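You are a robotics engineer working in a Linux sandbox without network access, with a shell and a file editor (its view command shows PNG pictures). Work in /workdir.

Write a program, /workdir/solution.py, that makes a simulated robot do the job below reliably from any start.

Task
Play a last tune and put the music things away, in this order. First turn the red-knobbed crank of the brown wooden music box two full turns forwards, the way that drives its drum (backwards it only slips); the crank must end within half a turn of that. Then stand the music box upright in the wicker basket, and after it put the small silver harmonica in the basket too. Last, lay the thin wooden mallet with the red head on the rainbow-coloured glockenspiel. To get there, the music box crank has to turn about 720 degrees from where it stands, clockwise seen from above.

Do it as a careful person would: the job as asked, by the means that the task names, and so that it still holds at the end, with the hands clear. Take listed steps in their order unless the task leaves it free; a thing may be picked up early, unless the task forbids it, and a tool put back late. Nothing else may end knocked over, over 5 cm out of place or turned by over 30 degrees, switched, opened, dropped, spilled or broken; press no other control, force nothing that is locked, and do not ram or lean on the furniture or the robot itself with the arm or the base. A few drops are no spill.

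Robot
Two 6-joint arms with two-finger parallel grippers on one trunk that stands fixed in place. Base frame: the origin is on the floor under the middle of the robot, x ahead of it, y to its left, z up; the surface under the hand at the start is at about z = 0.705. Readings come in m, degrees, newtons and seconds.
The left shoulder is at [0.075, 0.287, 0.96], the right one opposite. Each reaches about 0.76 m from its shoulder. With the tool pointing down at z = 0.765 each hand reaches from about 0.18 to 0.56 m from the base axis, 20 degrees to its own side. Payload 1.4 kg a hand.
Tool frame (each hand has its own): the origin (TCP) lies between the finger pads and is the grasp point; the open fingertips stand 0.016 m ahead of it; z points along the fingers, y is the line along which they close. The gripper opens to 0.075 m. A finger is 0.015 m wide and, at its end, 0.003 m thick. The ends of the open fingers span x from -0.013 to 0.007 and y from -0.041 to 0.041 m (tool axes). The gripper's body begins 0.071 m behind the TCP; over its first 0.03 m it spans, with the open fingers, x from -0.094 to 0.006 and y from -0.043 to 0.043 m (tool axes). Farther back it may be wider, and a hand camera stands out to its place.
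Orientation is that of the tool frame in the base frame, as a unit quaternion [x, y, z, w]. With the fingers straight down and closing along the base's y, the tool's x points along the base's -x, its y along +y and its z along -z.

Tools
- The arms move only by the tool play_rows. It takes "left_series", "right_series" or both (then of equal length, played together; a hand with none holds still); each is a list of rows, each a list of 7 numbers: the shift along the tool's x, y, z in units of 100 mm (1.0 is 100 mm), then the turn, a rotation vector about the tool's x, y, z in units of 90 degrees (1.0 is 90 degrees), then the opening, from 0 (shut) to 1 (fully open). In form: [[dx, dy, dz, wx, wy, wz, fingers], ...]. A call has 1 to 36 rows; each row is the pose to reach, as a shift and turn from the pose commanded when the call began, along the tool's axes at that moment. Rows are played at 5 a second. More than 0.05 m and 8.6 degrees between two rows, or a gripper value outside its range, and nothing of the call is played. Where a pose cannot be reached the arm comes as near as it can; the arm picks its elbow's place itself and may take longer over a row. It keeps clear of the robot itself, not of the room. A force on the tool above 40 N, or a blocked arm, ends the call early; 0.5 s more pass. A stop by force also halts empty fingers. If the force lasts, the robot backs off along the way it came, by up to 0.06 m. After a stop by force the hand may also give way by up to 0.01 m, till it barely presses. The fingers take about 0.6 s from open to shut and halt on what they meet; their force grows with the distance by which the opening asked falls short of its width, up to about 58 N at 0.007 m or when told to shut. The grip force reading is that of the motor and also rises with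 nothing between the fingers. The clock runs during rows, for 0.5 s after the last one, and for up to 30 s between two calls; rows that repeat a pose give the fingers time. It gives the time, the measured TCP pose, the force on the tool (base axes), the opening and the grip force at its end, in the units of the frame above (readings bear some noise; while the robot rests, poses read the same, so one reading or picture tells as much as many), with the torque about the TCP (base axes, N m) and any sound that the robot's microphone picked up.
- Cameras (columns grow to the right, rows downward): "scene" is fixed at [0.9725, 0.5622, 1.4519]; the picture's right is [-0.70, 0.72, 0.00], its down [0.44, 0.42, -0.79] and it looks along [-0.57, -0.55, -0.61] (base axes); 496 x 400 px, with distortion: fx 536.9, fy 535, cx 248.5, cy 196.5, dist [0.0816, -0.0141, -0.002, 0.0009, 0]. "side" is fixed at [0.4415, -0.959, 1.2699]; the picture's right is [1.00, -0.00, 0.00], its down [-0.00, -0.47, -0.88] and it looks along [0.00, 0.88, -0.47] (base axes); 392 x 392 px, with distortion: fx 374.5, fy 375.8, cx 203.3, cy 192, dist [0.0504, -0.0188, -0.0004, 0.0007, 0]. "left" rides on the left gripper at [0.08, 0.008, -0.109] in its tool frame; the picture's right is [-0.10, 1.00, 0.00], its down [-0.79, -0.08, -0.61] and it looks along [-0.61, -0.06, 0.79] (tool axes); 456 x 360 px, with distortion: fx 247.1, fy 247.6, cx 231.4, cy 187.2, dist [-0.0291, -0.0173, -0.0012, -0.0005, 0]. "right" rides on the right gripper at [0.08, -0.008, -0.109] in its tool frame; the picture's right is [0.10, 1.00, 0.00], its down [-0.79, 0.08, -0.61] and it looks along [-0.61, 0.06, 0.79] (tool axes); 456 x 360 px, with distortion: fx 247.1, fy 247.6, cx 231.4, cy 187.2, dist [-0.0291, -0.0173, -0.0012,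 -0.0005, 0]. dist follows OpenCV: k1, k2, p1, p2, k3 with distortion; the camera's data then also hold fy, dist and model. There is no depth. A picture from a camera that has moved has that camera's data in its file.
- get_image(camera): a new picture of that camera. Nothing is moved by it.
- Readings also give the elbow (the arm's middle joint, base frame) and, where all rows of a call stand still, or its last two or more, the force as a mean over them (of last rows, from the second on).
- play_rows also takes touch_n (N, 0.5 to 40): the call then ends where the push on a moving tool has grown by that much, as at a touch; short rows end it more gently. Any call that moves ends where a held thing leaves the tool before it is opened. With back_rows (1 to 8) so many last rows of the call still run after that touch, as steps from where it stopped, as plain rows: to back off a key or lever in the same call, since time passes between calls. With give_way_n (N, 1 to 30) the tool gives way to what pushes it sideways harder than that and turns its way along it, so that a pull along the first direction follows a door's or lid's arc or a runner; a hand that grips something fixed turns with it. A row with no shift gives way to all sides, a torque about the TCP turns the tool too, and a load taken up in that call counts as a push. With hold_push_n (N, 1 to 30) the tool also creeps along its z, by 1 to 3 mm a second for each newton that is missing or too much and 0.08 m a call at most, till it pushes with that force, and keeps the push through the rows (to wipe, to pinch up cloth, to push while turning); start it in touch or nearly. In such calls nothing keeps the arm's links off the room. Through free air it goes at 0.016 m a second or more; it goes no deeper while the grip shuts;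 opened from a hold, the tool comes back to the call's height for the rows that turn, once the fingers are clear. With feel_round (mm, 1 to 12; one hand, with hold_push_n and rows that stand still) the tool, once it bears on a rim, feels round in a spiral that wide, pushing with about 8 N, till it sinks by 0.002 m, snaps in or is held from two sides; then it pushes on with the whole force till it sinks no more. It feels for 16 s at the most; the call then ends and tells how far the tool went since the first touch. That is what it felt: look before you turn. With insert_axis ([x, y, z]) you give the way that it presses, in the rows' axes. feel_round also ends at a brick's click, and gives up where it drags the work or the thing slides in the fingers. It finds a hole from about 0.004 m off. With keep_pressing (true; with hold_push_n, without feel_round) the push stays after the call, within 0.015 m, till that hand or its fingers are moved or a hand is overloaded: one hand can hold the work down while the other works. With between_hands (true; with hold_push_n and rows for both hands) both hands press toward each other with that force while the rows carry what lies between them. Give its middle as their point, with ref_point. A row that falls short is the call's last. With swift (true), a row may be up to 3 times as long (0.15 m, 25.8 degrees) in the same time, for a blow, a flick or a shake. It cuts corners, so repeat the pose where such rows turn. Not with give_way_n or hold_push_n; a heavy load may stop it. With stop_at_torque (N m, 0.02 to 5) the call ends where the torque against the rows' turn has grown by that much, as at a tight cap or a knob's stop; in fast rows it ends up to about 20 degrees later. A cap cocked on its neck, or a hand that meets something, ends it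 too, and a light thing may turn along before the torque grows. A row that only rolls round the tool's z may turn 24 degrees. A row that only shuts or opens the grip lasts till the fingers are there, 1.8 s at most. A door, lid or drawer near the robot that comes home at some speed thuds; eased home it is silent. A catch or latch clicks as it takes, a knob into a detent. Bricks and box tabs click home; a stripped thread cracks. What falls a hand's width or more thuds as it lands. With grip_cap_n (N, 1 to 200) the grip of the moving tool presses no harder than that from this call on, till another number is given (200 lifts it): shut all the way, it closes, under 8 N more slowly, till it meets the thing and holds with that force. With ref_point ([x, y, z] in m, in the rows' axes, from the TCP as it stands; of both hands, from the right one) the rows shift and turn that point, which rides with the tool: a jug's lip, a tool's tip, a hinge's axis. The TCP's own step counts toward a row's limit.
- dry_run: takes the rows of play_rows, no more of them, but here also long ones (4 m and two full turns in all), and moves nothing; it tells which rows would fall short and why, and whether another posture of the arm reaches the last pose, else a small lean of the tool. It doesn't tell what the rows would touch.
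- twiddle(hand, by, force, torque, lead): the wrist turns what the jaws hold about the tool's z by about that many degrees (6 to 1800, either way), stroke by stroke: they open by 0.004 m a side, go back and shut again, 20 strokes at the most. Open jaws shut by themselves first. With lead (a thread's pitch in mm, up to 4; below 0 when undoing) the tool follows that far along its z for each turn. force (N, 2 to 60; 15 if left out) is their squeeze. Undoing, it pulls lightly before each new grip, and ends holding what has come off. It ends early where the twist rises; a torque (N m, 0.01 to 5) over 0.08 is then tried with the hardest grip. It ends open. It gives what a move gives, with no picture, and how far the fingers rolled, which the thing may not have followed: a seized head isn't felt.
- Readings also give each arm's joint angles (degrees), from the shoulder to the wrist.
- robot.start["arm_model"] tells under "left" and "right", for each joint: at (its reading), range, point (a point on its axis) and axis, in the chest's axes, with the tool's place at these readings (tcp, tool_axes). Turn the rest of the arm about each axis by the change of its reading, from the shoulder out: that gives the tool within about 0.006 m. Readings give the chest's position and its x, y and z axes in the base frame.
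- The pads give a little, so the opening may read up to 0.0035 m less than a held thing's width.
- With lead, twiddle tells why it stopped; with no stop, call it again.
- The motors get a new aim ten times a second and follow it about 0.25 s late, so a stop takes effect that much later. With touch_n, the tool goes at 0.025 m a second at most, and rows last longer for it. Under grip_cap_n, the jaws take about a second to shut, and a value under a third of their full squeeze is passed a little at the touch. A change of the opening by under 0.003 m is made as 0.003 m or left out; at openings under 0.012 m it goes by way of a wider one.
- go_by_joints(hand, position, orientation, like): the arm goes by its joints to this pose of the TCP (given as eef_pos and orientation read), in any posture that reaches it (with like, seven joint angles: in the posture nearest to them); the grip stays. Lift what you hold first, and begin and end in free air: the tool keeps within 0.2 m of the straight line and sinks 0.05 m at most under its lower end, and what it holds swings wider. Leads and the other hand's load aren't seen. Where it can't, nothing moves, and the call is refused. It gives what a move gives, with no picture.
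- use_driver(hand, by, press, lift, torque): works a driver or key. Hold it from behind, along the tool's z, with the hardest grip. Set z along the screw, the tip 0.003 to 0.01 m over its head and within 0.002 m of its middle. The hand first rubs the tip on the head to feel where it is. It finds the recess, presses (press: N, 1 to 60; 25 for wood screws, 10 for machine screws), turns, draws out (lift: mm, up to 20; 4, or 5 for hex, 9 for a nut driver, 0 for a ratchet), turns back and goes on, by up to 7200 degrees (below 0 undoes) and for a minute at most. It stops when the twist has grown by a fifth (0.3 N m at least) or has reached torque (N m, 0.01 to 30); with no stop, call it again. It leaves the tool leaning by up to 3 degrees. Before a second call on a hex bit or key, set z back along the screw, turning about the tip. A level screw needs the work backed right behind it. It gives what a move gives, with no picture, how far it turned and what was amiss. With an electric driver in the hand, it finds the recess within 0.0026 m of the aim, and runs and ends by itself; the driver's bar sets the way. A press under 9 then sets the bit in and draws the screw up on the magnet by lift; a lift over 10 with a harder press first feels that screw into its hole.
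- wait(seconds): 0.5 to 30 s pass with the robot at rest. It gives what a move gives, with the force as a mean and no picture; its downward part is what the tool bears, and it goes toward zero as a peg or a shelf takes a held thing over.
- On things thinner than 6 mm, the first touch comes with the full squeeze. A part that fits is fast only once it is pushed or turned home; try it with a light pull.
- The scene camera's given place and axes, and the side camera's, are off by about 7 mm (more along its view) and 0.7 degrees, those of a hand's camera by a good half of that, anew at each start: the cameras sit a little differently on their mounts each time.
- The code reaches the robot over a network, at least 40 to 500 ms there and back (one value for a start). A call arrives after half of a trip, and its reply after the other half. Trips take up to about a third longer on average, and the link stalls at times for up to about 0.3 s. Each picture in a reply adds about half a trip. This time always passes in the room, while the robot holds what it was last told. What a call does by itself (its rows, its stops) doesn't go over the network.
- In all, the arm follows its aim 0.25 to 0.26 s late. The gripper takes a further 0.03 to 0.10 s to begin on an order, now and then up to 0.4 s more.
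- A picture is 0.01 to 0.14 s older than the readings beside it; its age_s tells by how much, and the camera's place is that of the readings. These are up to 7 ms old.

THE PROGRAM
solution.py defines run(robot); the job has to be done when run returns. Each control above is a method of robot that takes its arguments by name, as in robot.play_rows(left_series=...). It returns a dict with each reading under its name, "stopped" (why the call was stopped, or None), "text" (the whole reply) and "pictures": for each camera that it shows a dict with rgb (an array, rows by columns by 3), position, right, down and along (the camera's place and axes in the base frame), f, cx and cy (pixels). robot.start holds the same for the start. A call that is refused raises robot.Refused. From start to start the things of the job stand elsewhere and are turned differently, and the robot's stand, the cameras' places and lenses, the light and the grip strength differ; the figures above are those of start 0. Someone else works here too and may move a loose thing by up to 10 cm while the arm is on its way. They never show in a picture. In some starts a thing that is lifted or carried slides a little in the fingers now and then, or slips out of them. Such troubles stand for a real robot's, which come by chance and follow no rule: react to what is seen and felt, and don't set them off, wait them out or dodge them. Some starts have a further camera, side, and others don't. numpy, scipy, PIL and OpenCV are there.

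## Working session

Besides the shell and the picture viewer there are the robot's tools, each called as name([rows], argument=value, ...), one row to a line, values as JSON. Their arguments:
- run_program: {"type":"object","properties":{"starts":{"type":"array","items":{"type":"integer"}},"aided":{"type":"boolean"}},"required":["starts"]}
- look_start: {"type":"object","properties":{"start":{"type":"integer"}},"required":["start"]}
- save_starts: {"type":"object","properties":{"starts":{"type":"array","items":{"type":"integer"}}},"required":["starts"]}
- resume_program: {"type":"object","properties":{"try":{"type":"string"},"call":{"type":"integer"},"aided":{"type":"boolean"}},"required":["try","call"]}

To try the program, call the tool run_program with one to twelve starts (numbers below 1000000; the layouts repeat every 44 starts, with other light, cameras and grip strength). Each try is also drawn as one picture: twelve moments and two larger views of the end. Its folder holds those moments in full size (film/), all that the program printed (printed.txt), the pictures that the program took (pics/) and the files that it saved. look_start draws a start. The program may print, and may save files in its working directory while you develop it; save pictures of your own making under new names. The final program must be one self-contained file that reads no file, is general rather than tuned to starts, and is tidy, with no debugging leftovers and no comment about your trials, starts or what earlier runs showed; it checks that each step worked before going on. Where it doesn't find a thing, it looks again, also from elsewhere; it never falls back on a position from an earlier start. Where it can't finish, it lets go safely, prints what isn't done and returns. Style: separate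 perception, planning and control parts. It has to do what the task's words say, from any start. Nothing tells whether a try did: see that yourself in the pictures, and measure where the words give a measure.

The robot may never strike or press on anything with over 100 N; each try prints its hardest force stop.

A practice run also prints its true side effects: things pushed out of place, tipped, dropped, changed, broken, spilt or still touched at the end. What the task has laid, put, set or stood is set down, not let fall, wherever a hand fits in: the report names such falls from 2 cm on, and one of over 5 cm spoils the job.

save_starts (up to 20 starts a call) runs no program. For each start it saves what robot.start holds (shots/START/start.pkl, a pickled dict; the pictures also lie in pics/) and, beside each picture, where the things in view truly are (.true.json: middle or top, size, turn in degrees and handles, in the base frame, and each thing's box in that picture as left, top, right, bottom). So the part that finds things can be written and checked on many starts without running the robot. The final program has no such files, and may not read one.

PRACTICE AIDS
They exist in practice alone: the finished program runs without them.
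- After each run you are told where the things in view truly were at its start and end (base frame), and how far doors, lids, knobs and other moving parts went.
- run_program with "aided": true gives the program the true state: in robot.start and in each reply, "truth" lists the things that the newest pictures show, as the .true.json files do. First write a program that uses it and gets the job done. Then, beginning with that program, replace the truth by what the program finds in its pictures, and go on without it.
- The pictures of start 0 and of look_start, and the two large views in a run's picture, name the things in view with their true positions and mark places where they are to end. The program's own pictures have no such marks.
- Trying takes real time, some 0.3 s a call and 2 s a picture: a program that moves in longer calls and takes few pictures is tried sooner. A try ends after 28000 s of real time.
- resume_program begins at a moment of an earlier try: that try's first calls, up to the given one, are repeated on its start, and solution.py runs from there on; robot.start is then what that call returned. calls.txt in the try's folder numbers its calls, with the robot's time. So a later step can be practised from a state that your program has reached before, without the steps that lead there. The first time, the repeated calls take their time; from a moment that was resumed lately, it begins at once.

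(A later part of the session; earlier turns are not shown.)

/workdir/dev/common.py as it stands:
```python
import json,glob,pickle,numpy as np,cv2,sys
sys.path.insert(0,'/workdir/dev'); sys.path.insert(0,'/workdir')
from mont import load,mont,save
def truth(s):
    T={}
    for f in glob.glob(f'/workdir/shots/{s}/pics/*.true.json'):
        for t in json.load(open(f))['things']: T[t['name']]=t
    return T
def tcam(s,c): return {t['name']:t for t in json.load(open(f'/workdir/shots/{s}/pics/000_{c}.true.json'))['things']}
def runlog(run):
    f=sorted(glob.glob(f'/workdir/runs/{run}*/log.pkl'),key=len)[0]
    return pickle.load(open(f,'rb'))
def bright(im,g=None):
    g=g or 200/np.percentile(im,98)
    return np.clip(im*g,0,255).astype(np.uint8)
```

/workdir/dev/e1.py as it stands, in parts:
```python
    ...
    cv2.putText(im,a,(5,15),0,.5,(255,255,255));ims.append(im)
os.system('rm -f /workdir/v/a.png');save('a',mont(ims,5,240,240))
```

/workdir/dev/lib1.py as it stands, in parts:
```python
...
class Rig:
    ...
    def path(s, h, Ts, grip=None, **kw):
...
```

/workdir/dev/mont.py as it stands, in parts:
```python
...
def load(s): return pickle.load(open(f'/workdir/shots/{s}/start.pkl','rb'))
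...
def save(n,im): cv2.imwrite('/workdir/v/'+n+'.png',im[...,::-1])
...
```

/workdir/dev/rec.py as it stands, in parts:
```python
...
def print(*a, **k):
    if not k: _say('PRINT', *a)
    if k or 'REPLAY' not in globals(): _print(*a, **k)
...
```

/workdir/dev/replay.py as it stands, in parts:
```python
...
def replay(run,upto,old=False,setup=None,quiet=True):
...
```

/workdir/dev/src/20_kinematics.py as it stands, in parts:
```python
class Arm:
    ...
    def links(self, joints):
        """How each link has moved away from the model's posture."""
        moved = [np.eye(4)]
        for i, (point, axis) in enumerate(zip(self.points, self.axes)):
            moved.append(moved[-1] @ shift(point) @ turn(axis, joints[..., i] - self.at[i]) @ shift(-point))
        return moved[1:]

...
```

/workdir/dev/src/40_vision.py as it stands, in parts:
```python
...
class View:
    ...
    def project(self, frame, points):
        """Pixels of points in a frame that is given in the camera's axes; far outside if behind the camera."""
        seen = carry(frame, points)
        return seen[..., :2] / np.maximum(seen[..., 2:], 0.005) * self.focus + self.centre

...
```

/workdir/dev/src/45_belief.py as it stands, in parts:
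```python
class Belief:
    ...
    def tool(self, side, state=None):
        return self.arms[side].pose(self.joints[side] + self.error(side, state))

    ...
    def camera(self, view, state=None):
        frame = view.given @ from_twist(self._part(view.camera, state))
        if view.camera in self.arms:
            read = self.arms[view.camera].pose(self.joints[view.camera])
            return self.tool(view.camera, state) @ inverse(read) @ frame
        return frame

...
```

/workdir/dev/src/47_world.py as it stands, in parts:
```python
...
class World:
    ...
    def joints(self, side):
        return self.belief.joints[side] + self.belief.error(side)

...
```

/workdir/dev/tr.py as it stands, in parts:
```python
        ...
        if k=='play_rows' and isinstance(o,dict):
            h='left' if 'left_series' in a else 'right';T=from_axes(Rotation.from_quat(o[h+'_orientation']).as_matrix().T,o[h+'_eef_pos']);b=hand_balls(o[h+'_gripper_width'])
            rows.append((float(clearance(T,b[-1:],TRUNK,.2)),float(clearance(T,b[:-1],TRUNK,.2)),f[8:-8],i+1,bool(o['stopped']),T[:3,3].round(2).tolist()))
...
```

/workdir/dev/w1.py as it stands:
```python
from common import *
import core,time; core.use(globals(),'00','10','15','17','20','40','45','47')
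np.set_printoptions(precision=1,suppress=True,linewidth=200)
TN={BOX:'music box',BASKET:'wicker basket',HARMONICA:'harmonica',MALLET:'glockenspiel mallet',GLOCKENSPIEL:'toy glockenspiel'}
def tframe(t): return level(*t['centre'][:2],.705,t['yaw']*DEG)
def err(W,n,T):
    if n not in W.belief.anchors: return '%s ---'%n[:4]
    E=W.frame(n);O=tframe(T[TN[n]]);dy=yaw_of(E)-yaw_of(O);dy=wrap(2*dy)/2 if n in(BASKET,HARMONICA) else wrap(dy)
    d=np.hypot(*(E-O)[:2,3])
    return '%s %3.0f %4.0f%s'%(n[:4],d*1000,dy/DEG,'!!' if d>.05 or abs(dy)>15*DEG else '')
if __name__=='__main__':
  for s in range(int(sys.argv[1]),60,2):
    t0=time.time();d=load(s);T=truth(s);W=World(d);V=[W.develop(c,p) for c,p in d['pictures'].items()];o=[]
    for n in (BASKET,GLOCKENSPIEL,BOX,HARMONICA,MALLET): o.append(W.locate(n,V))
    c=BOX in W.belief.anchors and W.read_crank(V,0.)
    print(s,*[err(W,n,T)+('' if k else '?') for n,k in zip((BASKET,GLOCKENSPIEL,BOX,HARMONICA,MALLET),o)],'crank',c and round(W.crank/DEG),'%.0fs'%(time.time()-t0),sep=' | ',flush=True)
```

```bash
cd /workdir; grep -E "follow|fingers|PRINT|transfer|basket_aid" runs/018_start103/trace.txt | tail -62 | cut -c1-150
```

```text
119 basket_aid None 
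119 transfer harmonica left g[24] cost 6.4 (0.286 0.206 0.705 -69) 
120 follow l to (0.265 0.384 0.888 -177) lean 24 el 106 off [-2, 0, 0] F [2, 1, -1] w 0.0536 
122 PRINT Trying again: the left arm was stopped in row 8 (left hand): the arm was blocked; the commanded pose is now the measured one.
123 follow l to (0.261 0.383 0.888 -177) lean 25 el 106 off [0, 0, 0] F [2, 0, -3] w 0.0536 
126 basket_aid None 
126 transfer harmonica left g[24] cost 6.4 (0.286 0.206 0.705 -69) 
127 follow l to (0.265 0.384 0.888 -177) lean 24 el 105 off [1, 0, 1] F [-1, 0, -2] w 0.0536 
129 follow l to (0.265 0.384 0.764 -176) lean 24 el 113 off [-1, 0, 0] F [-1, 0, 3] w 0.0536 
131 follow l to (0.266 0.384 0.729 -177) lean 24 el 111 off [23, 6, 11] F [-3, -1, 10] w 0.0536 
133 follow l to (0.266 0.384 0.729 -177) lean 24 el 111 off [23, 7, 10] F [-2, 0, 10] w 0.0536 
134 follow l to (0.266 0.384 0.729 -177) lean 24 el 111 off [21, 6, 8] F [-3, -1, 17] w 0.0536 
135 fingers left ask 0.0000 got 0.0268 
136 follow l to (0.286 0.390 0.899 -176) lean 19 el 102 off [2, -1, -2] F [-1, 0, -2] w 0.0268 
138 follow l to (0.300 0.169 0.900 110) lean 19 el 97 off [0, -3, -2] F [0, 0, 0] w 0.0268 
142 follow l to (0.302 0.163 0.770 110) lean 18 el 106 off [-1, -2, -2] F [0, 0, 2] w 0.0268 
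143 follow l to (0.302 0.163 0.735 110) lean 18 el 106 off [-1, -1, 5] F [-2, 1, 6] w 0.0268 
144 fingers left ask 0.0428 got 0.0428 
145 follow l to (0.302 0.161 0.888 110) lean 18 el 98 off [0, 1, -1] F [0, 0, -2] w 0.0428 
148 basket_aid None 
148 transfer harmonica left g[20] cost 1.8 (0.689 0.379 0.715 14) 
149 follow l to (0.284 0.209 0.887 110) lean 30 el 138 off [1, -1, 2] F [3, -2, 0] w 0.0538 
151 follow l to (0.284 0.209 0.760 110) lean 30 el 154 off [-2, 0, 0] F [0, 0, 3] w 0.0538 
153 follow l to (0.283 0.209 0.725 110) lean 30 el 155 off [-3, 2, -1] F [0, -1, 2] w 0.0538 
155 follow l to (0.284 0.208 0.725 110) lean 30 el 155 off [-4, 1, -1] F [1, 1, -2] w 0.0538 
156 follow l to (0.284 0.208 0.725 110) lean 30 el 154 off [4, -2, 1] F [-1, 1, -2] w 0.0538 
157 fingers left ask 0.0000 got 0.0276 
158 follow l to (0.289 0.206 0.892 109) lean 30 el 138 off [-2, -1, 0] F [0, -1, -2] w 0.0276 
160 follow l to (0.688 0.382 0.904 -164) lean 43 el 37 off [-1, -2, -2] F [0, -1, 1] w 0.0276 
164 follow l to (0.689 0.384 0.901 -164) lean 43 el 38 off [-4, -1, -10] F [2, 0, 0] w 0.0274 
165 follow l to (0.690 0.384 0.770 -165) lean 37 el 38 off [-5, 0, -7] F [2, 0, 0] w 0.0274 
169 follow l to (0.690 0.384 0.735 -164) lean 37 el 37 off [2, 0, 6] F [0, 0, 3] w 0.0274 
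170 fingers left ask 0.0434 got 0.0434 
171 follow l to (0.691 0.384 0.888 -164) lean 42 el 37 off [1, 0, 4] F [-9, -1, -2] w 0.0434 
175 follow l to (0.576 0.364 0.900 -173) lean 20 el 46 off [1, -1, -1] F [8, 1, 2] w 0.0434 
182 follow l to (0.443 0.414 0.887 -91) lean 1 el 82 off [-1, -2, 0] F [5, 2, 0] w 0.0564 
184 follow l to (0.444 0.415 0.857 -91) lean 1 el 85 off [1, -1, -1] F [0, 0, 1] w 0.0564 
186 follow l to (0.444 0.415 0.822 -91) lean 1 el 88 off [0, 0, -1] F [-1, -1, 2] w 0.0564 
190 fingers left ask 0.0000 got 0.0102 
191 follow l to (0.327 0.419 0.822 -91) lean 1 el 119 off [22, 5, 1] F [6, 1, -3] w 0.0080 
192 follow l to (0.327 0.419 0.822 -91) lean 1 el 119 off [19, 5, 2] F [5, 1, -2] w 0.0080 
193 follow l to (0.327 0.419 0.822 -91) lean 1 el 119 off [7, 3, 1] F [2, 0, -2] w 0.0086 
194 follow l to (0.327 0.419 0.822 -91) lean 1 el 119 off [6, 3, 2] F [5, 0, 0] w 0.0088 
195 follow l to (0.327 0.419 0.822 -91) lean 1 el 120 off [2, 2, 1] F [3, 0, 1] w 0.0090 
196 follow l to (0.329 0.421 0.823 -91) lean 1 el 119 off [2, 0, 0] F [-2, -1, -1] w 0.0090 
197 fingers left ask 0.0560 got 0.0560 
198 follow l to (0.328 0.420 0.887 -91) lean 1 el 112 off [-1, -1, -2] F [1, 0, -4] w 0.0560 
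204 transfer mallet right g[27] cost 0.7 (0.439 -0.110 0.728 -76) 
205 follow l to (0.200 0.560 1.000 -120) lean 0 el 82 off [-1, -1, 1] F [-2, -4, -2] w 0.0750 
206 follow r to (0.259 -0.143 0.888 130) lean 25 el 122 off [-2, -2, -3] F [3, 1, 0] w 0.0400 
208 follow r to (0.257 -0.142 0.757 130) lean 25 el 133 off [-8, -1, -5] F [0, 0, 2] w 0.0400 
210 follow r to (0.257 -0.142 0.723 130) lean 25 el 131 off [-4, -1, -1] F [-2, 0, 5] w 0.0400 
212 follow r to (0.258 -0.143 0.724 130) lean 25 el 130 off [0, 1, -2] F [1, 1, -2] w 0.0400 
213 fingers right ask 0.0000 got 0.0070 
214 follow r to (0.258 -0.142 0.888 130) lean 25 el 124 off [-3, -2, -3] F [-3, 0, -2] w 0.0070 
216 follow r to (0.440 -0.123 0.888 -74) lean 21 el 70 off [-5, -1, -7] F [-4, -3, 1] w 0.0070 
220 follow r to (0.440 -0.122 0.889 -74) lean 22 el 68 off [-3, 1, 1] F [-4, -3, -1] w 0.0070 
221 follow r to (0.440 -0.122 0.776 -74) lean 22 el 78 off [-4, 1, -4] F [1, 1, 0] w 0.0070 
225 follow r to (0.440 -0.122 0.741 -74) lean 22 el 77 off [-5, 0, 5] F [-4, -2, 6] w 0.0070 
226 fingers right ask 0.0230 got 0.0230 
227 follow r to (0.436 -0.121 0.888 -74) lean 24 el 70 off [-3, -4, -4] F [0, 0, -2] w 0.0230 
231 follow r to (0.200 -0.560 1.000 120) lean 0 el 84 off [-2, -1, -2] F [2, -4, 1] w 0.0748 
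```

```bash
cd /workdir/dev; cat cmdt.py; cat replay.py; sed -n 100,122p ../runs/018_start89/trace.txt | cut -c1-140; python - <<'E'
import pickle,numpy as np
for run,rng in (('018_start103',range(119,136)),):
    st,log=pickle.load(open(f'../runs/{run}/log.pkl','rb'))
    print(st['arm_model']['left']['range'])
    for i in rng:
        k,a,o=log[i]
        if k=='play_rows': print(i+1,np.round(o['left_joint angles'],1),np.round(o['left_eef_pos'],3),np.round(o['left_wrist_force']),np.round(o['left_wrist_torque'],2))
E
```

```text
import sys,pickle,numpy as np,core
core.use(globals())
np.set_printoptions(precision=1,suppress=True,linewidth=200)
run,a,b=sys.argv[1],int(sys.argv[2]),int(sys.argv[3])
st,log=pickle.load(open(f'/workdir/runs/{run}/log.pkl','rb'))
arms={s:Arm(m,st['chest position']) for s,m in st['arm_model'].items()}
def meas(o,s): return from_axes(Rotation.from_quat(o[s+'_orientation']).as_matrix().T,o[s+'_eef_pos'])
C={s:meas(st,s) for s in arms}
for i,(k,ar,o) in enumerate(log,1):
    if k!='play_rows' or isinstance(o,str): continue
    s='left' if 'left_series' in ar else 'right'
    r=np.array(ar[s+'_series'])[-1]
    C[s]=C[s]@from_twist(r[:6]/np.repeat([10,2/np.pi],3))
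    M=meas(o,s)
    if o['stopped']: C[s]=M
    if a<=i<=b:
        J=np.delete(o[s+'_joint angles'],2)
        print(i,s[0],'cmd-meas',(C[s]-M)[:3,3]*1000,'%.1f'%(apart(C[s],M)[1]/DEG),'dq',(arms[s].solve(C[s])-arms[s].solve(M))/DEG,'J',J,'ik-J',arms[s].solve(M)/DEG-J,'REACH' if 'out of reach' in o['text'] else '')
# replay a logged run through the run's own code (old=True) or the current code; python replay.py RUN upto
import sys,pickle,core,numpy as np
from common import *
class Done(BaseException): pass
class Rb:
    class Refused(Exception): pass
    def __init__(s,run,upto):
        s.start,s.all=pickle.load(open(f'/workdir/runs/{run}/log.pkl','rb'));s.i=0;s.upto=upto;s.n=0
    def play_rows(s,**a):
        while s.i<len(s.all) and s.all[s.i][0]!='play_rows': s.i+=1
        if s.i>=min(s.upto,len(s.all)): raise Done
        s.i+=1;s.n=s.i;return s.all[s.i-1][2]
    def get_image(s,camera):
        j=s.i;c=[]
        while j<len(s.all) and s.all[j][0]!='play_rows':
            if s.all[j][1]['camera']==camera: c.append(j)
            j+=1
        if not c: raise KeyError(camera)
        j=next((j for j in c if j>=s.n),c[-1]);s.n=j+1
        if j>=s.upto: raise Done
        return s.all[j][2]
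def replay(run,upto,old=False,setup=None,quiet=True):
    g={'REPLAY':1,'__name__':'__main__'}
    src=open(f'/workdir/runs/{run}/solution.py').read().split('# ---- development only')[0] if old else core.src()
    exec(src+open('/workdir/dev/rec.py').read(),g)
    rb=Rb(run,upto);R=g['_R']=g['_Rec'](rb)
    g['_say']=(lambda *a:None) if quiet else (lambda *a:print('%3d'%rb.n,*a))
    v0=g['Rig'].views
    def views(s,*cs):
        o=[]
        for c in cs:
            try: o+=v0(s,c)
            except KeyError: pass
        return o
    g['Rig'].views=views
    J=g['Job'](R)
    if setup: setup(g,J,rb)
    try: J.do()
    except Done: pass
    return g,J
def overlay(g,W,v,names,belief=None,k=1.5):
    import cv2
    B=belief or W.belief;im=cv2.resize(np.clip(v.rgb*(150/max(v.rgb.mean()*1.6,1)),0,255).astype(np.uint8),None,fx=k,fy=k,interpolation=cv2.INTER_CUBIC);eye=g['inverse'](B.camera(v))
    for n in names:
        if n in B.anchors:
            for _,c in g['SHAPES'][n].parts:
                if (g['carry'](eye@B.thing(n),c)[:,2]>.01).all(): cv2.polylines(im,[((v.hull(eye@B.thing(n),c)[1]+.5)*k-.5).round().astype(np.int32)],True,(0,255,0),1)
    return im
def snap(g,W):
    B=W.belief;return dict(B={k:v for k,v in vars(B).items() if k not in('arms','shapes')},W={k:v for k,v in vars(W).items() if k in('table_colours','widths','crank','footprints','seen_bare')})
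def restore(g,run,d):
    import copy
    W=g['World'](Rb(run,0).start);d=copy.deepcopy(d);vars(W.belief).update(d['B']);vars(W).update(d['W']);return W
if __name__=='__main__':
    # save the world as it was before each picture-based locate of the run: snaps/RUN.pkl  {call: (state, name, [call numbers of views])}
    import copy,os
    for run in sys.argv[1:]:
        S=[]
        def setup(g,J,rb):
            W=J.world;lo=W.locate;de=W.develop
            def d(c,p): v=de(c,p);v.call=rb.n;return v
            def l(n,vs,**k):
                S.append(dict(call=rb.n,name=n,views=[(v.camera,getattr(v,'call',0)) for v in vs],state=copy.deepcopy(snap(g,W)),truth=copy.deepcopy(g['_R'].truth)));S[-1]['state']['W']['seen_bare']=W.seen_bare.astype(np.float16);return lo(n,vs,**k)
            W.locate=l;W.develop=d
        replay(run,10**6,True,setup);os.makedirs('snaps',exist_ok=True);pickle.dump(S,open(f'snaps/{run}.pkl','wb'));print(run,len(S),S[-1]['call'])
 74 follow l to (0.648 0.287 0.831 65) lean 13 el 35 off [0, 2, 1] F [-2, 0, 0] w 0.0564 
 75 locate baske UNSEEN (0.835 0.278 0.705 154) le 0.66/0.2 true (0.820 0.282 -26) 
 77 locate baske ok (0.835 0.278 0.705 154) le 0.70/0.2 sc 0.80/0.9 si 0.46/0.9 +18 true (0.820 0.282 -26) 
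 78 follow l to (0.649 0.286 0.832 65) lean 14 el 40 off [-5, 2, -8] F [-4, 0, -3] w 0.0564 
 79 follow l to (0.649 0.286 0.832 65) lean 14 el 36 off [5, -1, 6] F [0, 0, 0] w 0.0564 
 80 fingers left ask 0.0000 got 0.0099 
 81 follow l to (0.568 0.291 0.825 64) lean 1 el 53 off [25, -2, 11] F [4, -1, 0] w 0.0078 
 82 follow l to (0.568 0.291 0.825 64) lean 1 el 53 off [24, -2, 10] F [6, 0, 3] w 0.0078 
 83 follow l to (0.568 0.291 0.825 64) lean 1 el 51 off [19, -2, 10] F [5, 0, 2] w 0.0082 
 84 PRINT Trying again: the left arm fell short.
 85 fingers left ask 0.0242 got 0.0245 
 86 PRINT Trying again: the left arm fell short.
 87 follow l to (0.515 0.294 0.888 65) lean 6 el 59 off [-15, 1, -14] F [4, 0, 0] w 0.0241 
 90 locate music ok (0.468 0.150 0.705 58) sc 0.75/1.0 si 0.63/0.9 le 0.00/0.0 true (0.457 0.153 58) 
 90 locate baske ok (0.709 0.282 0.705 150) sc 0.33/1.0 si 0.23/1.0 le 0.00/0.0 +18 true (0.694 0.286 -30) 
 90 locate harmo ok (0.386 0.311 0.705 -34) sc 0.91/0.4 si 0.00/0.0 le 0.85/1.0 true (0.374 0.313 146) 
 90 locate malle ok (0.518 -0.155 0.705 70) sc 0.79/0.8 si 0.60/0.8 le 0.00/0.0 true (0.511 -0.150 70) 
 90 locate glock ok (0.662 -0.247 0.705 -91) sc 0.88/1.0 si 0.92/1.0 le 0.86/0.4 true (0.655 -0.240 -90) 
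 90 read_crank True -716 true 714.0 
 90 basket_aid None 
 90 transfer music box left g[3] cost 6.9 (0.727 0.253 0.713 -15) 
 91 PRINT Trying again: the left arm fell short.
 94 locate music ok (0.469 0.149 0.705 58) sc 0.76/1.0 si 0.63/0.9 le 0.00/0.0 true (0.457 0.153 58) 
[[-148.0, 173.0], [-88.0, 118.0], [0.0, 0.0], [2.0, 175.0], [-88.0, 88.0], [2.0, 178.0], [-118.0, 118.0]]
120 [-16.3  24.5   0.  105.6  73.4  94.9 -13.9] [0.265 0.386 0.886] [ 2.  1. -1.] [ 0.03 -0.07 -0.01]
122 [-16.2  41.    0.  113.   50.1  94.9 -14. ] [0.263 0.385 0.765] [ 0. -0. -0.] [0.02 0.   0.01]
123 [-16.2  24.7   0.  105.6  73.7  94.9 -13.9] [0.264 0.385 0.886] [ 2.  0. -3.] [ 0.06 -0.11  0.01]
127 [-16.1  24.6   0.  105.1  73.5  94.9 -13.9] [0.268 0.386 0.887] [-1.  0. -2.] [ 0.    0.04 -0.01]
129 [-16.2  41.2   0.  112.8  49.1  94.8 -14. ] [0.266 0.386 0.762] [-1.  0.  3.] [ 0.02  0.04 -0.04]
131 [-15.8  44.1   0.  111.   43.1  94.8 -13.9] [0.29  0.39  0.739] [-3. -1. 10.] [-0.01 -0.03  0.01]
133 [-15.9  44.2   0.  111.1  42.5  94.8 -14.1] [0.291 0.392 0.738] [-2. -0. 10.] [ 0.01 -0.11 -0.01]
134 [-15.9  44.5   0.  111.4  42.5  95.  -13.9] [0.288 0.391 0.736] [-3. -1. 17.] [ 0.03 -0.29 -0.02]
135 [-15.9  44.5   0.  111.4  42.5  95.  -13.9] [0.288 0.391 0.736] [-3.  0. 17.] [ 0.07 -0.35  0.  ]
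136 [-15.6  23.6   0.  101.5  72.7  95.  -13.6] [0.291 0.39  0.896] [-1.  0. -2.] [-0.04 -0.06  0.  ]
```

```bash
cd /workdir/dev; python cmdt.py 018_start103 120 136 | cut -c1-160; echo; python cmdt.py 018_start89 78 87 | cut -c1-160; python - <<'E'
import pickle,numpy as np
st,log=pickle.load(open(f'../runs/018_start103/log.pkl','rb'))
print(log[121][2]['text'][:900])
print(np.round(log[121][1]['left_series'],2))
E
```

```text
120 l cmd-meas [-0.2 -0.8  1.5] 0.3 dq [ 0.1 -0.5  0.2  0.  -0.   0.2] J [-16.3  24.5 105.6  73.4  94.9 -13.9] ik-J [ 0.  -0.   0.   0.  -0.1  0.1] 
122 l cmd-meas [0. 0. 0.] 0.0 dq [0. 0. 0. 0. 0. 0.] J [-16.2  41.  113.   50.1  94.9 -14. ] ik-J [-0.  -0.1  0.  -0.1 -0.  -0. ] 
123 l cmd-meas [1.2 0.7 3.8] 0.9 dq [-0.  -0.9 -0.2  0.2  0.  -0.1] J [-16.2  24.7 105.6  73.7  94.9 -13.9] ik-J [ 0.  -0.1  0.1 -0.1 -0.1  0. ] 
127 l cmd-meas [2.6 1.2 1.9] 1.3 dq [-0.1 -0.8 -0.  -0.4 -0.  -0.2] J [-16.1  24.6 105.1  73.5  94.9 -13.9] ik-J [ 0.   0.  -0.   0.  -0.1  0.1] 
129 l cmd-meas [-3.8 -1.1 -3. ] 0.9 dq [-0.1  0.8  0.2 -0.1 -0.2 -0.1] J [-16.2  41.2 112.8  49.1  94.8 -14. ] ik-J [-0.  -0.   0.1 -0.  -0.1  0. ] 
131 l cmd-meas [-22.8  -6.3 -14.5] 5.0 dq [-0.1  3.8  1.2  0.1 -0.1  0. ] J [-15.8  44.1 111.   43.1  94.8 -13.9] ik-J [ 0.   0.1 -0.1  0.2 -0.  -0. ] 
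133 l cmd-meas [-29.7  -7.3 -11.8] 6.5 dq [-0.2  3.7  1.6  1.2  0.2 -0.1] J [-15.9  44.2 111.1  42.5  94.8 -14.1] ik-J [-0.  -0.  -0.   0.1  0.  -0. ] 
134 l cmd-meas [-50.5 -13.  -17.2] 11.2 dq [-0.3  6.5  2.5  2.2  0.1 -0.1] J [-15.9  44.5 111.4  42.5  95.  -13.9] ik-J [ 0.1 -0.  -0.  -0.   0.   0.1] 
135 l cmd-meas [-50.4 -13.2 -17.4] 11.2 dq [-0.2  6.5  2.5  2.2  0.1 -0.1] J [-15.9  44.5 111.4  42.5  95.  -13.9] ik-J [ 0.1 -0.  -0.   0.   0.   0. ] 
136 l cmd-meas [-1.2  2.2  6.5] 0.4 dq [-0.4 -0.9 -0.4  0.9  0.3 -0.2] J [-15.6  23.6 101.5  72.7  95.  -13.6] ik-J [-0.   0.  -0.   0.1 -0.  -0.1] 

78 l cmd-meas [ 5.9 -3.4 13.3] 1.6 dq [ 0.4 -0.4 -1.8  0.6  0.3  0.1] J [   5.3   66.8   40.4   62.5   91.1 -109.3] ik-J [-0.  -0.1  0.3 -0.2 -0.  -0.1] 
79 l cmd-meas [-0.1 -2.   2.2] 0.2 dq [ 0.2 -0.1 -0.2  0.2  0.2  0.4] J [   5.6   67.5   36.4   63.9   91.3 -109.2] ik-J [ 0.   0.1 -0.1 -0.   0.   0. ] 
80 l cmd-meas [ 5.4 -2.9  3.9] 1.3 dq [ 0.3  0.1 -0.8 -0.6  0.1 -0.2] J [   5.6   67.1   37.4   64.4   91.4 -108.6] ik-J [-0.   0.2 -0.5  0.3 -0.   0. ] 
81 l cmd-meas [-24.4  -0.1  -4.7] 5.8 dq [ 0.1  0.2  0.3  5.3 -0.5  0.8] J [   5.4   58.    53.    66.3   90.3 -109.8] ik-J [ 0.   0.1 -0.2  0.2  0.  -0. ] 
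82 l cmd-meas [-27.8   1.4 -15.5] 7.3 dq [ 0.   1.7 -0.1  5.6 -0.4  1. ] J [   5.5   57.8   53.3   66.4   90.3 -109.7] ik-J [-0.1  0.2 -0.3  0.2 -0.  -0.1] 
83 l cmd-meas [-44.6   3.5 -19.2] 11.1 dq [-0.   1.9  1.1  8.1 -0.5  1.2] J [   5.4   58.8   51.3   69.3   90.  -109.4] ik-J [-0.   0.1 -0.3  0.1  0.1  0. ] 
84 l cmd-meas [-63.5   4.4 -26.9] 15.6 dq [ 0.1  2.5  2.6 10.4 -0.4  1.5] J [   5.4   58.4   51.9   69.7   90.  -109.3] ik-J [-0.  0.  0. -0. -0.  0.] 
85 l cmd-meas [-31.6   1.8 -17.9] 7.8 dq [-0.   1.6  2.   4.  -0.5  0.9] J [   5.5   59.1   52.8   75.9   90.1 -108.8] ik-J [-0.   0.2 -0.3  0.2 -0.   0. ] 
86 l cmd-meas [-6.2  0.9 49.8] 2.6 dq [  0.2   0.9 -12.3  13.9   0.4   1. ] J [   5.6   59.4   52.4   84.4   89.8 -108.3] ik-J [-0.  -0.  -0.  -0.  -0.1  0.1] R
87 l cmd-meas [10.3 -1.  60.7] 3.3 dq [  0.3  -0.2 -13.8  10.9   0.8   0.4] J [   5.8   49.9   58.9   85.6   90.  -107.2] ik-J [-0.   0.1 -0.1  0.   0.   0. ] 
time: 252.2
left_eef_pos: [0.2628, 0.3849, 0.7647]
left_orientation: [-0.01, 0.977, -0.014, -0.211]
left_wrist_force: [0.5, -0.1, -0.1]
left_wrist_torque: [0.02, 0.0, 0.01]
left_gripper_width: 0.0536
left_grasp_force: 0.0
left_joint angles: [-16.2, 41.0, 0.0, 113.0, 50.1, 94.9, -14.0]
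left_elbow: [0.2449, 0.3537, 1.1591]
right_eef_pos: [0.2029, -0.5675, 1.0006]
right_orientation: [0.488, 0.873, -0.019, 0.018]
right_wrist_force: [-0.3, -0.1, 0.0]
right_wrist_torque: [0.05, 0.01, 0.01]
right_gripper_width: 0.075
right_grasp_force: 0.1
right_joint angles: [-61.1, 14.0, 0.0, 83.7, 79.4, 90.7, -2.6]
right_elbow: [0.1012, -0.3731, 1.2161]
left joints allow a turn about the tool's z of: [100.0, -140.0]
the left forearm leant on something, up to 10 N
chest position: [-0.0001, 0.0001, 0.9599]
chest axes: [[1.0, 0.0, 0.0], [0.0, 1.0, 0.0], [0.0, 0.0, 1.0]]
stops so far: 3
stopped in row 8 (left ha
[[-0.06  0.    0.15  0.    0.01  0.    0.72]
 [-0.13  0.    0.33  0.    0.01  0.    0.72]
 [-0.21  0.01  0.5   0.    0.01  0.    0.72]
 [-0.28  0.01  0.67  0.    0.01  0.    0.72]
 [-0.35  0.01  0.85  0.    0.01  0.    0.72]
 [-0.42  0.01  1.02  0.    0.01  0.    0.72]
 [-0.49  0.02  1.19  0.    0.01  0.    0.72]
 [-0.49  0.02  1.19  0.    0.01  0.    0.72]]
```

```bash
cd /workdir/dev; python - <<'E'
import pickle,numpy as np,glob,re,collections
C=collections.defaultdict(list)
for f in sorted(glob.glob('../runs/01[3-8]_*/log.pkl')):
    st,log=pickle.load(open(f,'rb'))
    for i,(k,a,o) in enumerate(log,1):
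        if isinstance(o,str): C['REFUSED '+o[:60]].append((f[8:-8],i));continue
        for l in o['text'].split('\n'):
            if re.match(r'(time|left_|right_|chest|(left|right) joints allow)',l): continue
            C[re.sub(r'-?\d+\.?\d*','#',l)[:150]].append((f[8:-8],i,l if len(l)<70 else ''))
for k,v in sorted(C.items(),key=lambda kv:-len(kv[1])):
    print(len(v),k, [(x[0],x[1]) for x in v[:12]] if len(v)<60 else '')
E
```

```text
3926 taken 
61 stops so far: # 
9 the left forearm leant on something, up to # N [('018_start103', 106), ('018_start103', 113), ('018_start103', 115), ('018_start103', 122), ('018_start103', 131), ('018_start103', 133), ('018_start103', 134), ('018_start103', 135), ('018_start103', 136)]
7 stopped in row # (left hand): the held thing left the tool; the commanded pose is now the measured one [('014_start14', 57), ('015_start33', 51), ('015_start34', 119), ('015_start36', 100), ('015_start38', 104), ('018_start128', 216), ('018_start128', 236)]
3 stopped in row # (left hand): the arm was blocked; the commanded pose is now the measured one [('018_start103', 106), ('018_start103', 115), ('018_start103', 122)]
2 stopped in row # (right hand): the held thing left the tool; the commanded pose is now the measured one [('013_start8', 75), ('018_start131', 106)]
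2 heard: thud [('014_start14', 57), ('018_start131', 106)]
2 left hand out of reach, approached as far as the arm can: row # (row #: joint # at its end (# is at the shoulder); short by # m and # degrees) [('018_start89', 86), ('018_start89', 91)]
```

```bash
cd /workdir/dev; python cmdt.py 018_start103 100 119 | cut -c1-125; grep -E "^ ?(9[0-9]|10[0-9]|11[0-9]) (follow|fingers|PRINT|transfer|basket_aid|locate (baske|harmo|music))" ../runs/018_start103/trace.txt | cut -c1-130; python - <<'E'
import pickle,numpy as np
st,log=pickle.load(open(f'../runs/018_start103/log.pkl','rb'))
print([(i+1,a['camera']) for i,(k,a,o) in enumerate(log) if k=='get_image' and 100<i<140])
E
```

```text
102 l cmd-meas [-1.7  1.2  1.1] 0.6 dq [-0.1 -0.6  0.5 -0.2  0.5  0.2] J [-15.9  24.5 104.8  72.8  95.1 -14.6] ik-J [-0.   0.
104 l cmd-meas [-5.1 -0.6 -3.3] 1.0 dq [-0.1  0.7  0.5 -0.3  0.2  0. ] J [-16.1  41.4 113.   48.5  95.2 -14.1] ik-J [ 0.  -0.
106 l cmd-meas [0. 0. 0.] 0.0 dq [0. 0. 0. 0. 0. 0.] J [-15.8  43.4 111.4  43.7  95.1 -13.8] ik-J [ 0.  -0.1 -0.1  0.1  0.   
107 l cmd-meas [3.2 2.  4.5] 1.6 dq [-0.2 -1.1 -0.3 -0.2  0.1 -0.2] J [-15.7  25.  102.6  71.5  95.  -13.7] ik-J [ 0.1 -0.   
111 l cmd-meas [-0.8  0.2  2.5] 0.6 dq [-0.1 -0.9  0.3  0.  -0.  -0. ] J [-16.2  24.6 105.6  73.2  94.9 -14.2] ik-J [ 0.1  0.
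113 l cmd-meas [-0.5 -0.  -4.5] 0.3 dq [ 0.   1.  -0.2 -0.5  0.1  0.1] J [-16.3  40.9 113.4  49.3  95.2 -13.9] ik-J [-0.   0.
115 l cmd-meas [0. 0. 0.] 0.0 dq [0. 0. 0. 0. 0. 0.] J [-16.1  42.2 112.2  46.9  95.  -13.8] ik-J [ 0.  -0.1  0.  -0.   0.  -
116 l cmd-meas [3.9 0.9 4.3] 1.3 dq [ 0.1 -0.7 -0.7  0.2  0.1  0.1] J [-16.2  24.5 104.8  72.5  94.9 -13.9] ik-J [ 0.  -0.1 -
 92 locate baske ok (0.612 0.414 0.706 -1) le 0.81/0.1 sc 0.68/0.6 si 0.81/0.3 true (0.617 0.411 -1) 
 93 follow l to (0.579 0.442 0.789 179) lean 14 el 36 off [-1, -1, 3] F [-6, -2, 2] w 0.0296 
 94 fingers left ask 0.0456 got 0.0456 
 95 follow l to (0.578 0.442 0.889 178) lean 20 el 35 off [-1, -1, -2] F [-5, -2, -3] w 0.0456 
 98 locate music ok (0.551 0.435 0.713 -1) sc 0.65/0.7 si 0.33/0.2 le 0.85/0.6 true (0.555 0.433 0) 
 98 locate baske ok (0.613 0.413 0.706 -1) sc 0.72/0.8 si 0.81/0.6 le 0.67/0.3 true (0.617 0.411 -1) 
 98 locate harmo ok (0.245 0.384 0.707 2) sc 0.95/0.7 si 0.86/1.0 le 0.00/0.0 true (0.249 0.382 -177) 
101 locate music ok (0.550 0.435 0.713 -1) sc 0.55/0.7 si 0.31/0.2 le 0.83/0.6 +15 true (0.555 0.433 0) 
101 locate baske ok (0.613 0.413 0.706 -1) sc 0.71/0.8 si 0.83/0.6 le 0.65/0.3 true (0.617 0.411 -1) 
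101 locate harmo ok (0.245 0.384 0.707 2) sc 0.83/0.7 si 0.86/1.0 le 0.00/0.0 true (0.249 0.382 -177) 
101 basket_aid None 
101 transfer harmonica left g[24] cost 6.7 (0.286 0.206 0.705 -69) 
102 follow l to (0.265 0.385 0.888 -178) lean 24 el 105 off [0, 0, 1] F [3, 0, -1] w 0.0536 
103 locate harmo ok (0.244 0.384 0.707 3) le 0.93/0.9 true (0.249 0.382 -177) 
104 follow l to (0.264 0.385 0.763 -177) lean 24 el 113 off [0, 0, 0] F [-1, -1, 3] w 0.0536 
105 locate harmo ok (0.245 0.383 0.708 3) le 0.74/1.0 true (0.249 0.382 -177) 
106 PRINT Trying again: the left arm was stopped in row 5 (left hand): the arm was blocked; the commanded pose is now the measured
107 follow l to (0.286 0.390 0.888 -176) lean 19 el 103 off [-2, -2, -1] F [0, 0, -2] w 0.0536 
110 locate music ok (0.551 0.435 0.714 -1) sc 0.58/0.7 si 0.32/0.2 le 0.00/0.0 +15 true (0.555 0.433 0) 
110 locate baske ok (0.614 0.413 0.706 -1) sc 0.71/0.9 si 0.78/0.7 le 0.00/0.0 true (0.617 0.411 -1) 
110 locate harmo ok (0.245 0.383 0.708 3) sc 0.80/0.7 si 0.84/1.0 le 0.95/1.0 true (0.249 0.382 -177) 
110 basket_aid None 
110 transfer harmonica left g[24] cost 6.5 (0.286 0.206 0.705 -69) 
111 follow l to (0.265 0.385 0.888 -177) lean 24 el 106 off [-1, 0, 0] F [2, 0, 0] w 0.0536 
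112 locate harmo ok (0.245 0.383 0.708 3) le 0.94/0.9 true (0.249 0.382 -177) 
113 follow l to (0.265 0.385 0.763 -177) lean 24 el 113 off [-5, 0, 2] F [-1, 0, 3] w 0.0536 
114 locate harmo ok (0.245 0.383 0.708 3) le 0.75/1.0 true (0.249 0.382 -177) 
115 PRINT Trying again: the left arm was stopped in row 5 (left hand): the arm was blocked; the commanded pose is now the measured
116 follow l to (0.273 0.387 0.888 -176) lean 22 el 105 off [-3, -1, -1] F [0, -2, -2] w 0.0536 
119 locate music ok (0.551 0.435 0.714 -1) sc 0.58/0.7 si 0.41/0.2 le 0.00/0.0 +15 true (0.555 0.433 0) 
119 locate baske ok (0.614 0.412 0.706 -1) sc 0.73/0.9 si 0.81/0.7 le 0.00/0.0 true (0.617 0.411 -1) 
119 locate harmo ok (0.245 0.383 0.708 4) sc 0.94/0.7 si 0.84/1.0 le 0.95/0.9 true (0.249 0.382 -177) 
119 basket_aid None 
119 transfer harmonica left g[24] cost 6.4 (0.286 0.206 0.705 -69) 
[(103, 'left'), (105, 'left'), (108, 'scene'), (109, 'side'), (110, 'left'), (112, 'left'), (114, 'left'), (117, 'scene'), (118, 'side'), (119, 'left'), (121, 'left'), (124, 'scene'), (125, 'side'), (126, 'left'), (128, 'left'), (130, 'left'), (132, 'left'), (137, 'left'), (139, 'scene'), (140, 'side')]
```

```bash
cd /workdir/dev; cat > m4.py <<'E'
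from replay import *
import cv2,os
run='018_start103';S=pickle.load(open(f'snaps/{run}.pkl','rb')) if os.path.exists(f'snaps/{run}.pkl') else None
ims=[]
def setup(g,J,rb):
    W=J.world;de=W.develop
    def d(c,p):
        v=de(c,p)
        if c in('scene','side') and rb.n in (108,109,139,140,146,147):
            k=4;im=cv2.resize(np.clip(v.rgb*(170/max(v.rgb.mean()*1.6,1)),0,255).astype(np.uint8),None,fx=k,fy=k,interpolation=cv2.INTER_CUBIC);eye=g['inverse'](W.belief.camera(v))
            T=W.tool('left');arm=W.arms['left'];w=g['carry'](T,[arm.wrist])[0];L=arm.links(W.joints('left'));ax=L[3][:3,:3]@arm.axes[4]
            print(arm.wrist,arm.neck,ax,T[:3,3])
            ax=ax*np.sign(ax[0])
            for P,r,col in [(g['carry'](T,[b[:3]])[0],b[3],(0,255,0)) for b in g['hand_balls'](.05)]+[(w+.065*ax,.033,(255,0,0))]:
                u=(v.project(eye,P[None])[0]+.5)*k;z=g['carry'](eye,[P])[0][2]
                cv2.circle(im,tuple(int(x) for x in u),max(int(r/z*np.mean(v.focus)*k),1),col,1)
            u=((v.project(eye,w[None])[0]+.5)*k).astype(int);im=np.pad(im,((300,300),(300,300),(0,0)));ims.append(im[u[1]+100:u[1]+600,u[0]+75:u[0]+525])
        return v
    W.develop=d
replay(run,150,True,setup)
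from PIL import Image
Image.fromarray(np.vstack([np.hstack(ims[0::2]),np.hstack(ims[1::2])])).save('/workdir/v/a.png')
E
rm -f ../v/a.png; python m4.py
```

```text
[-4.40060673e-02 -1.56755082e-05 -1.66268416e-01] 0.0739970244992434 [ 0.90618689  0.25597161 -0.33660639] [0.28412498 0.387929   0.88786853]
[-4.40060673e-02 -1.56755082e-05 -1.66268416e-01] 0.0739970244992434 [ 0.90618689  0.25597161 -0.33660639] [0.28412498 0.387929   0.88786853]
[-4.40060673e-02 -1.56755082e-05 -1.66268416e-01] 0.0739970244992434 [ 0.74472324 -0.60471121 -0.28233251] [0.30019313 0.16522873 0.89779046]
[-4.40060673e-02 -1.56755082e-05 -1.66268416e-01] 0.0739970244992434 [ 0.74472324 -0.60471121 -0.28233251] [0.30019313 0.16522873 0.89779046]
[-4.40060673e-02 -1.56755082e-05 -1.66268416e-01] 0.0739970244992434 [ 0.74242426 -0.61077554 -0.27524437] [0.30296251 0.16206136 0.88671421]
[-4.40060673e-02 -1.56755082e-05 -1.66268416e-01] 0.0739970244992434 [ 0.74242426 -0.61077554 -0.27524437] [0.30296251 0.16206136 0.88671421]
```

View /workdir/v/a.png

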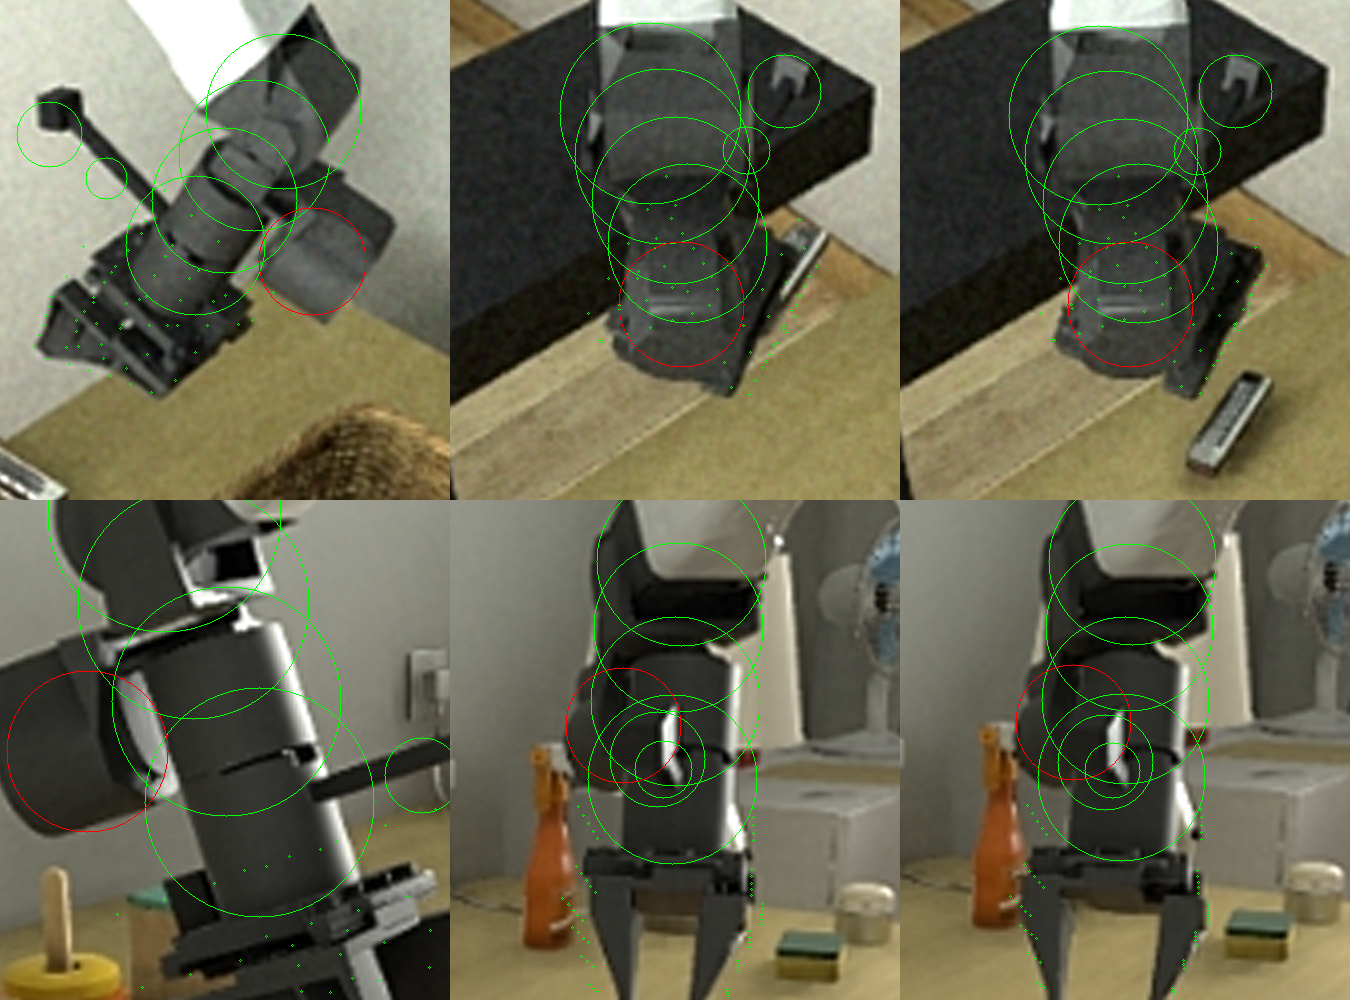

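```bash
cd /workdir/dev
cat > scan.py <<'E'
import pickle,numpy as np,glob,re,collections,sys
C=collections.defaultdict(list)
for f in sorted(glob.glob('../runs/%s_*/log.pkl'%sys.argv[1])):
    st,log=pickle.load(open(f,'rb'))
    for i,(k,a,o) in enumerate(log,1):
        if isinstance(o,str): C['REFUSED '+o[:60]].append((f[8:-8],i));continue
        for l in o['text'].split('\n'):
            if re.match(r'(time|left_|right_|chest|(left|right) joints allow|taken|stops so)',l): continue
            C[re.sub(r'-?\d+\.?\d*','#',l)[:90]].append((f[8:-8].replace('start',''),i))
for k,v in sorted(C.items(),key=lambda kv:-len(kv[1])): print(len(v),k,*['%s:%d'%x for x in v[:14]])
E
cat src/10_geometry.py | head -100; cat p1.py
```

```text
# ======================================================================================
# Geometry. Frames are 4 x 4 matrices; lengths are in metres and angles in radians.
# All helpers also take stacks of frames.
# ======================================================================================

X, Y, Z = np.eye(3)
DEG = np.pi / 180


def unit(v):
    return v / np.maximum(np.linalg.norm(v, axis=-1, keepdims=True), 1e-12)


def wrap(angle):
    return (angle + np.pi) % (2 * np.pi) - np.pi


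def vector(x, y, z):
    return np.stack(np.broadcast_arrays(x, y, z), -1).astype(float)


def shift(offset):
    frame = np.broadcast_to(np.eye(4), np.shape(offset)[:-1] + (4, 4)).copy()
    frame[..., :3, 3] = offset
    return frame


def turn(axis, angle):
    """The frame that turns by an angle about an axis through the origin."""
    rotvec = np.asarray(axis) * np.asarray(angle, float)[..., None]
    frame = shift(np.zeros_like(rotvec))
    if rotvec.size:
        frame[..., :3, :3] = Rotation.from_rotvec(rotvec.reshape(-1, 3)).as_matrix().reshape(frame[..., :3, :3].shape)
    return frame


def from_axes(axes, position):
    frame = shift(position)
    frame[:3, :3] = Rotation.from_matrix(np.transpose(axes)).as_matrix()
    return frame


def level(x, y, z, yaw):
    return shift(vector(x, y, z)) @ turn(Z, yaw)


def downward(yaw, tilt=0.0):
    """A tool with its fingers down, tilted about the line along which they close."""
    return turn(Z, yaw) @ turn(Y, np.pi - np.asarray(tilt))


def inverse(frame):
    back = np.zeros_like(frame)
    back[..., :3, :3] = np.swapaxes(frame[..., :3, :3], -1, -2)
    back[..., 3, 3] = 1
    return back @ shift(-frame[..., :3, 3])


def carry(frame, points):
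    """Points given in a frame, expressed in that frame's parent."""
    return np.asarray(points) @ np.swapaxes(frame[..., :3, :3], -1, -2) + frame[..., None, :3, 3]


def from_twist(twist):
    return shift(twist[..., :3]) @ turn(twist[..., 3:], 1.0)


def to_twist(frame):
    rotvec = Rotation.from_matrix(frame[..., :3, :3].reshape(-1, 3, 3)).as_rotvec()
    return np.concatenate([frame[..., :3, 3], rotvec.reshape(frame.shape[:-2] + (3,))], -1)


def apart(first, second):
    """The distance and the angle between two frames."""
    twist = to_twist(inverse(first) @ second)
    return np.linalg.norm(twist[..., :3], axis=-1), np.linalg.norm(twist[..., 3:], axis=-1)


def yaw_of(frame):
    return np.arctan2(frame[..., 1, 0], frame[..., 0, 0])


def tilt_of(frame):
    return np.arccos(np.clip(frame[..., 2, 2], -1, 1))


def grid(*ranges):
    """All combinations of the given values, as one flat array for each range."""
    return [values.ravel() for values in np.meshgrid(*ranges, indexing="ij")]


def block(xs, ys, zs):
    return np.stack(grid(xs, ys, zs), -1)


def lathe(profile, sides=20):
    """Corners of a round solid about the z axis, from (height, radius) pairs."""
    around = np.linspace(0, 2 * np.pi, sides, endpoint=False)
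    return np.vstack([vector(radius * np.cos(around), radius * np.sin(around), z) for z, radius in profile])
from w1 import *
core.use(globals(),'50','55')
def ideal(s):
    d=load(s);T=truth(s);W=World(d);W.crank=0.
    for c,p in d['pictures'].items(): W.develop(c,p)
    W.belief=Belief(W.arms,W.cameras);W.feel(d)
    for n,k in TN.items(): W.belief.anchor(n,tframe(T[k]),lying(.001,1));W.footprints.append(carry(W.frame(n),slab_points(SLABS[n]))[:,:2])
    return W
def gi(n,g): return [i for i,k in enumerate(GRIPS[n]) if k is g][0]
def simulate(W,s):
    t0=time.time();R={h:Reach(W,h) for h in W.arms};P=Mover(W,R);th=W.resting();o=['%d wind %.1f'%(s,Winder(R).turn_costs(th[BOX][None],th)[0])];far=np.zeros(3)
    for n in(BOX,HARMONICA,MALLET):
        t=''
        if n!=MALLET:
            w=P.basket_aid([BOX,HARMONICA][n!=BOX:],th,far)
            if w: off=(w.goal-th[BASKET])[:3,3];far+=off;th=with_basket_moved(th,off);t+=' DRAG %s %.0f,%.0f:%.1f'%(w.side[0],*off[:2]*100,w.cost)
        elif np.linalg.norm(far)>BASKET_LEEWAY:
            w=P.drag(th,-far);t+=' BACK %s'%(w and round(w.cost,1));th=with_basket_moved(th,-far)
        for k in range(3):
            w=P.transfer(n,th)
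            if w is None: t+=' NONE';break
            t+=' %s%d%s:%.1f'%(w.side[0],gi(n,w.grip),'' if np.allclose(w.approach,w.grip.frame) else '*',w.cost);th[n]=w.goal
            if w.goal[2,3]>.706: break
        o.append(n[:4]+t)
    print(*o,'%.0fs'%(time.time()-t0),sep=' | ',flush=True)
if __name__=='__main__':
  for s in ([int(a) for a in sys.argv[2:]] or range(44))[int(sys.argv[1])::2]:
    W=ideal(s);W.seen_bare[:]=1;simulate(W,s)
```

```bash
cd /workdir/dev; python - <<'E'
import pickle,numpy as np,glob
for f in sorted(glob.glob('../runs/01[0-8]_*/log.pkl')):
    if '016' in f or '017' in f: continue
    st,log=pickle.load(open(f,'rb'))
    last={t['name']:(np.array(t['centre'][:2]),0) for t in st.get('truth',[]) if 'centre' in t};out=[];shut=[]
    for i,(k,a,o) in enumerate(log,1):
        if isinstance(o,str): continue
        if k=='play_rows' and any(r[-1][6]==0 for n,r in a.items() if n.endswith('series')): shut.append(i)
        for t in o.get('truth',[]):
            n=t['name']
            if 'centre' not in t or 'crank' in n: continue
            c=np.array(t['centre'][:2])
            if n in last and np.linalg.norm(c-last[n][0])>.015 and (n=='toy glockenspiel' or not any(last[n][1]-1<=s<=i for s in shut)): out.append('%s@%d-%d:%.0f'%(n[:12],last[n][1],i,100*np.linalg.norm(c-last[n][0])))
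            last[n]=(c,i)
    if out: print(f[8:-8],len(log),*out)
E
```

```text
010_start11 151 music box@7-8:9 music box dr@7-8:9
011_start15 180 music box@7-8:7 music box dr@7-8:7
012_start30 166 harmonica@83-84:6
013_start12 185 music box@7-8:9 music box dr@7-8:9
013_start2 166 music box@7-8:6 music box dr@7-8:6
013_start40 277 harmonica@191-192:7
014_start18 129 music box@7-8:5 music box dr@7-8:5
014_start22 157 music box@7-8:8 music box dr@7-8:8
014_start25 139 harmonica@77-78:8
015_start29 135 harmonica@73-74:9
015_start34 187 music box@7-8:5 music box dr@7-8:5
015_start35 136 harmonica@66-67:7
015_start43 194 harmonica@133-134:6
018_start100 191 harmonica@102-103:8
018_start103 231 music box@7-8:6 music box dr@7-8:6
018_start112 217 harmonica@128-129:9
018_start128 302 harmonica@179-180:9
```

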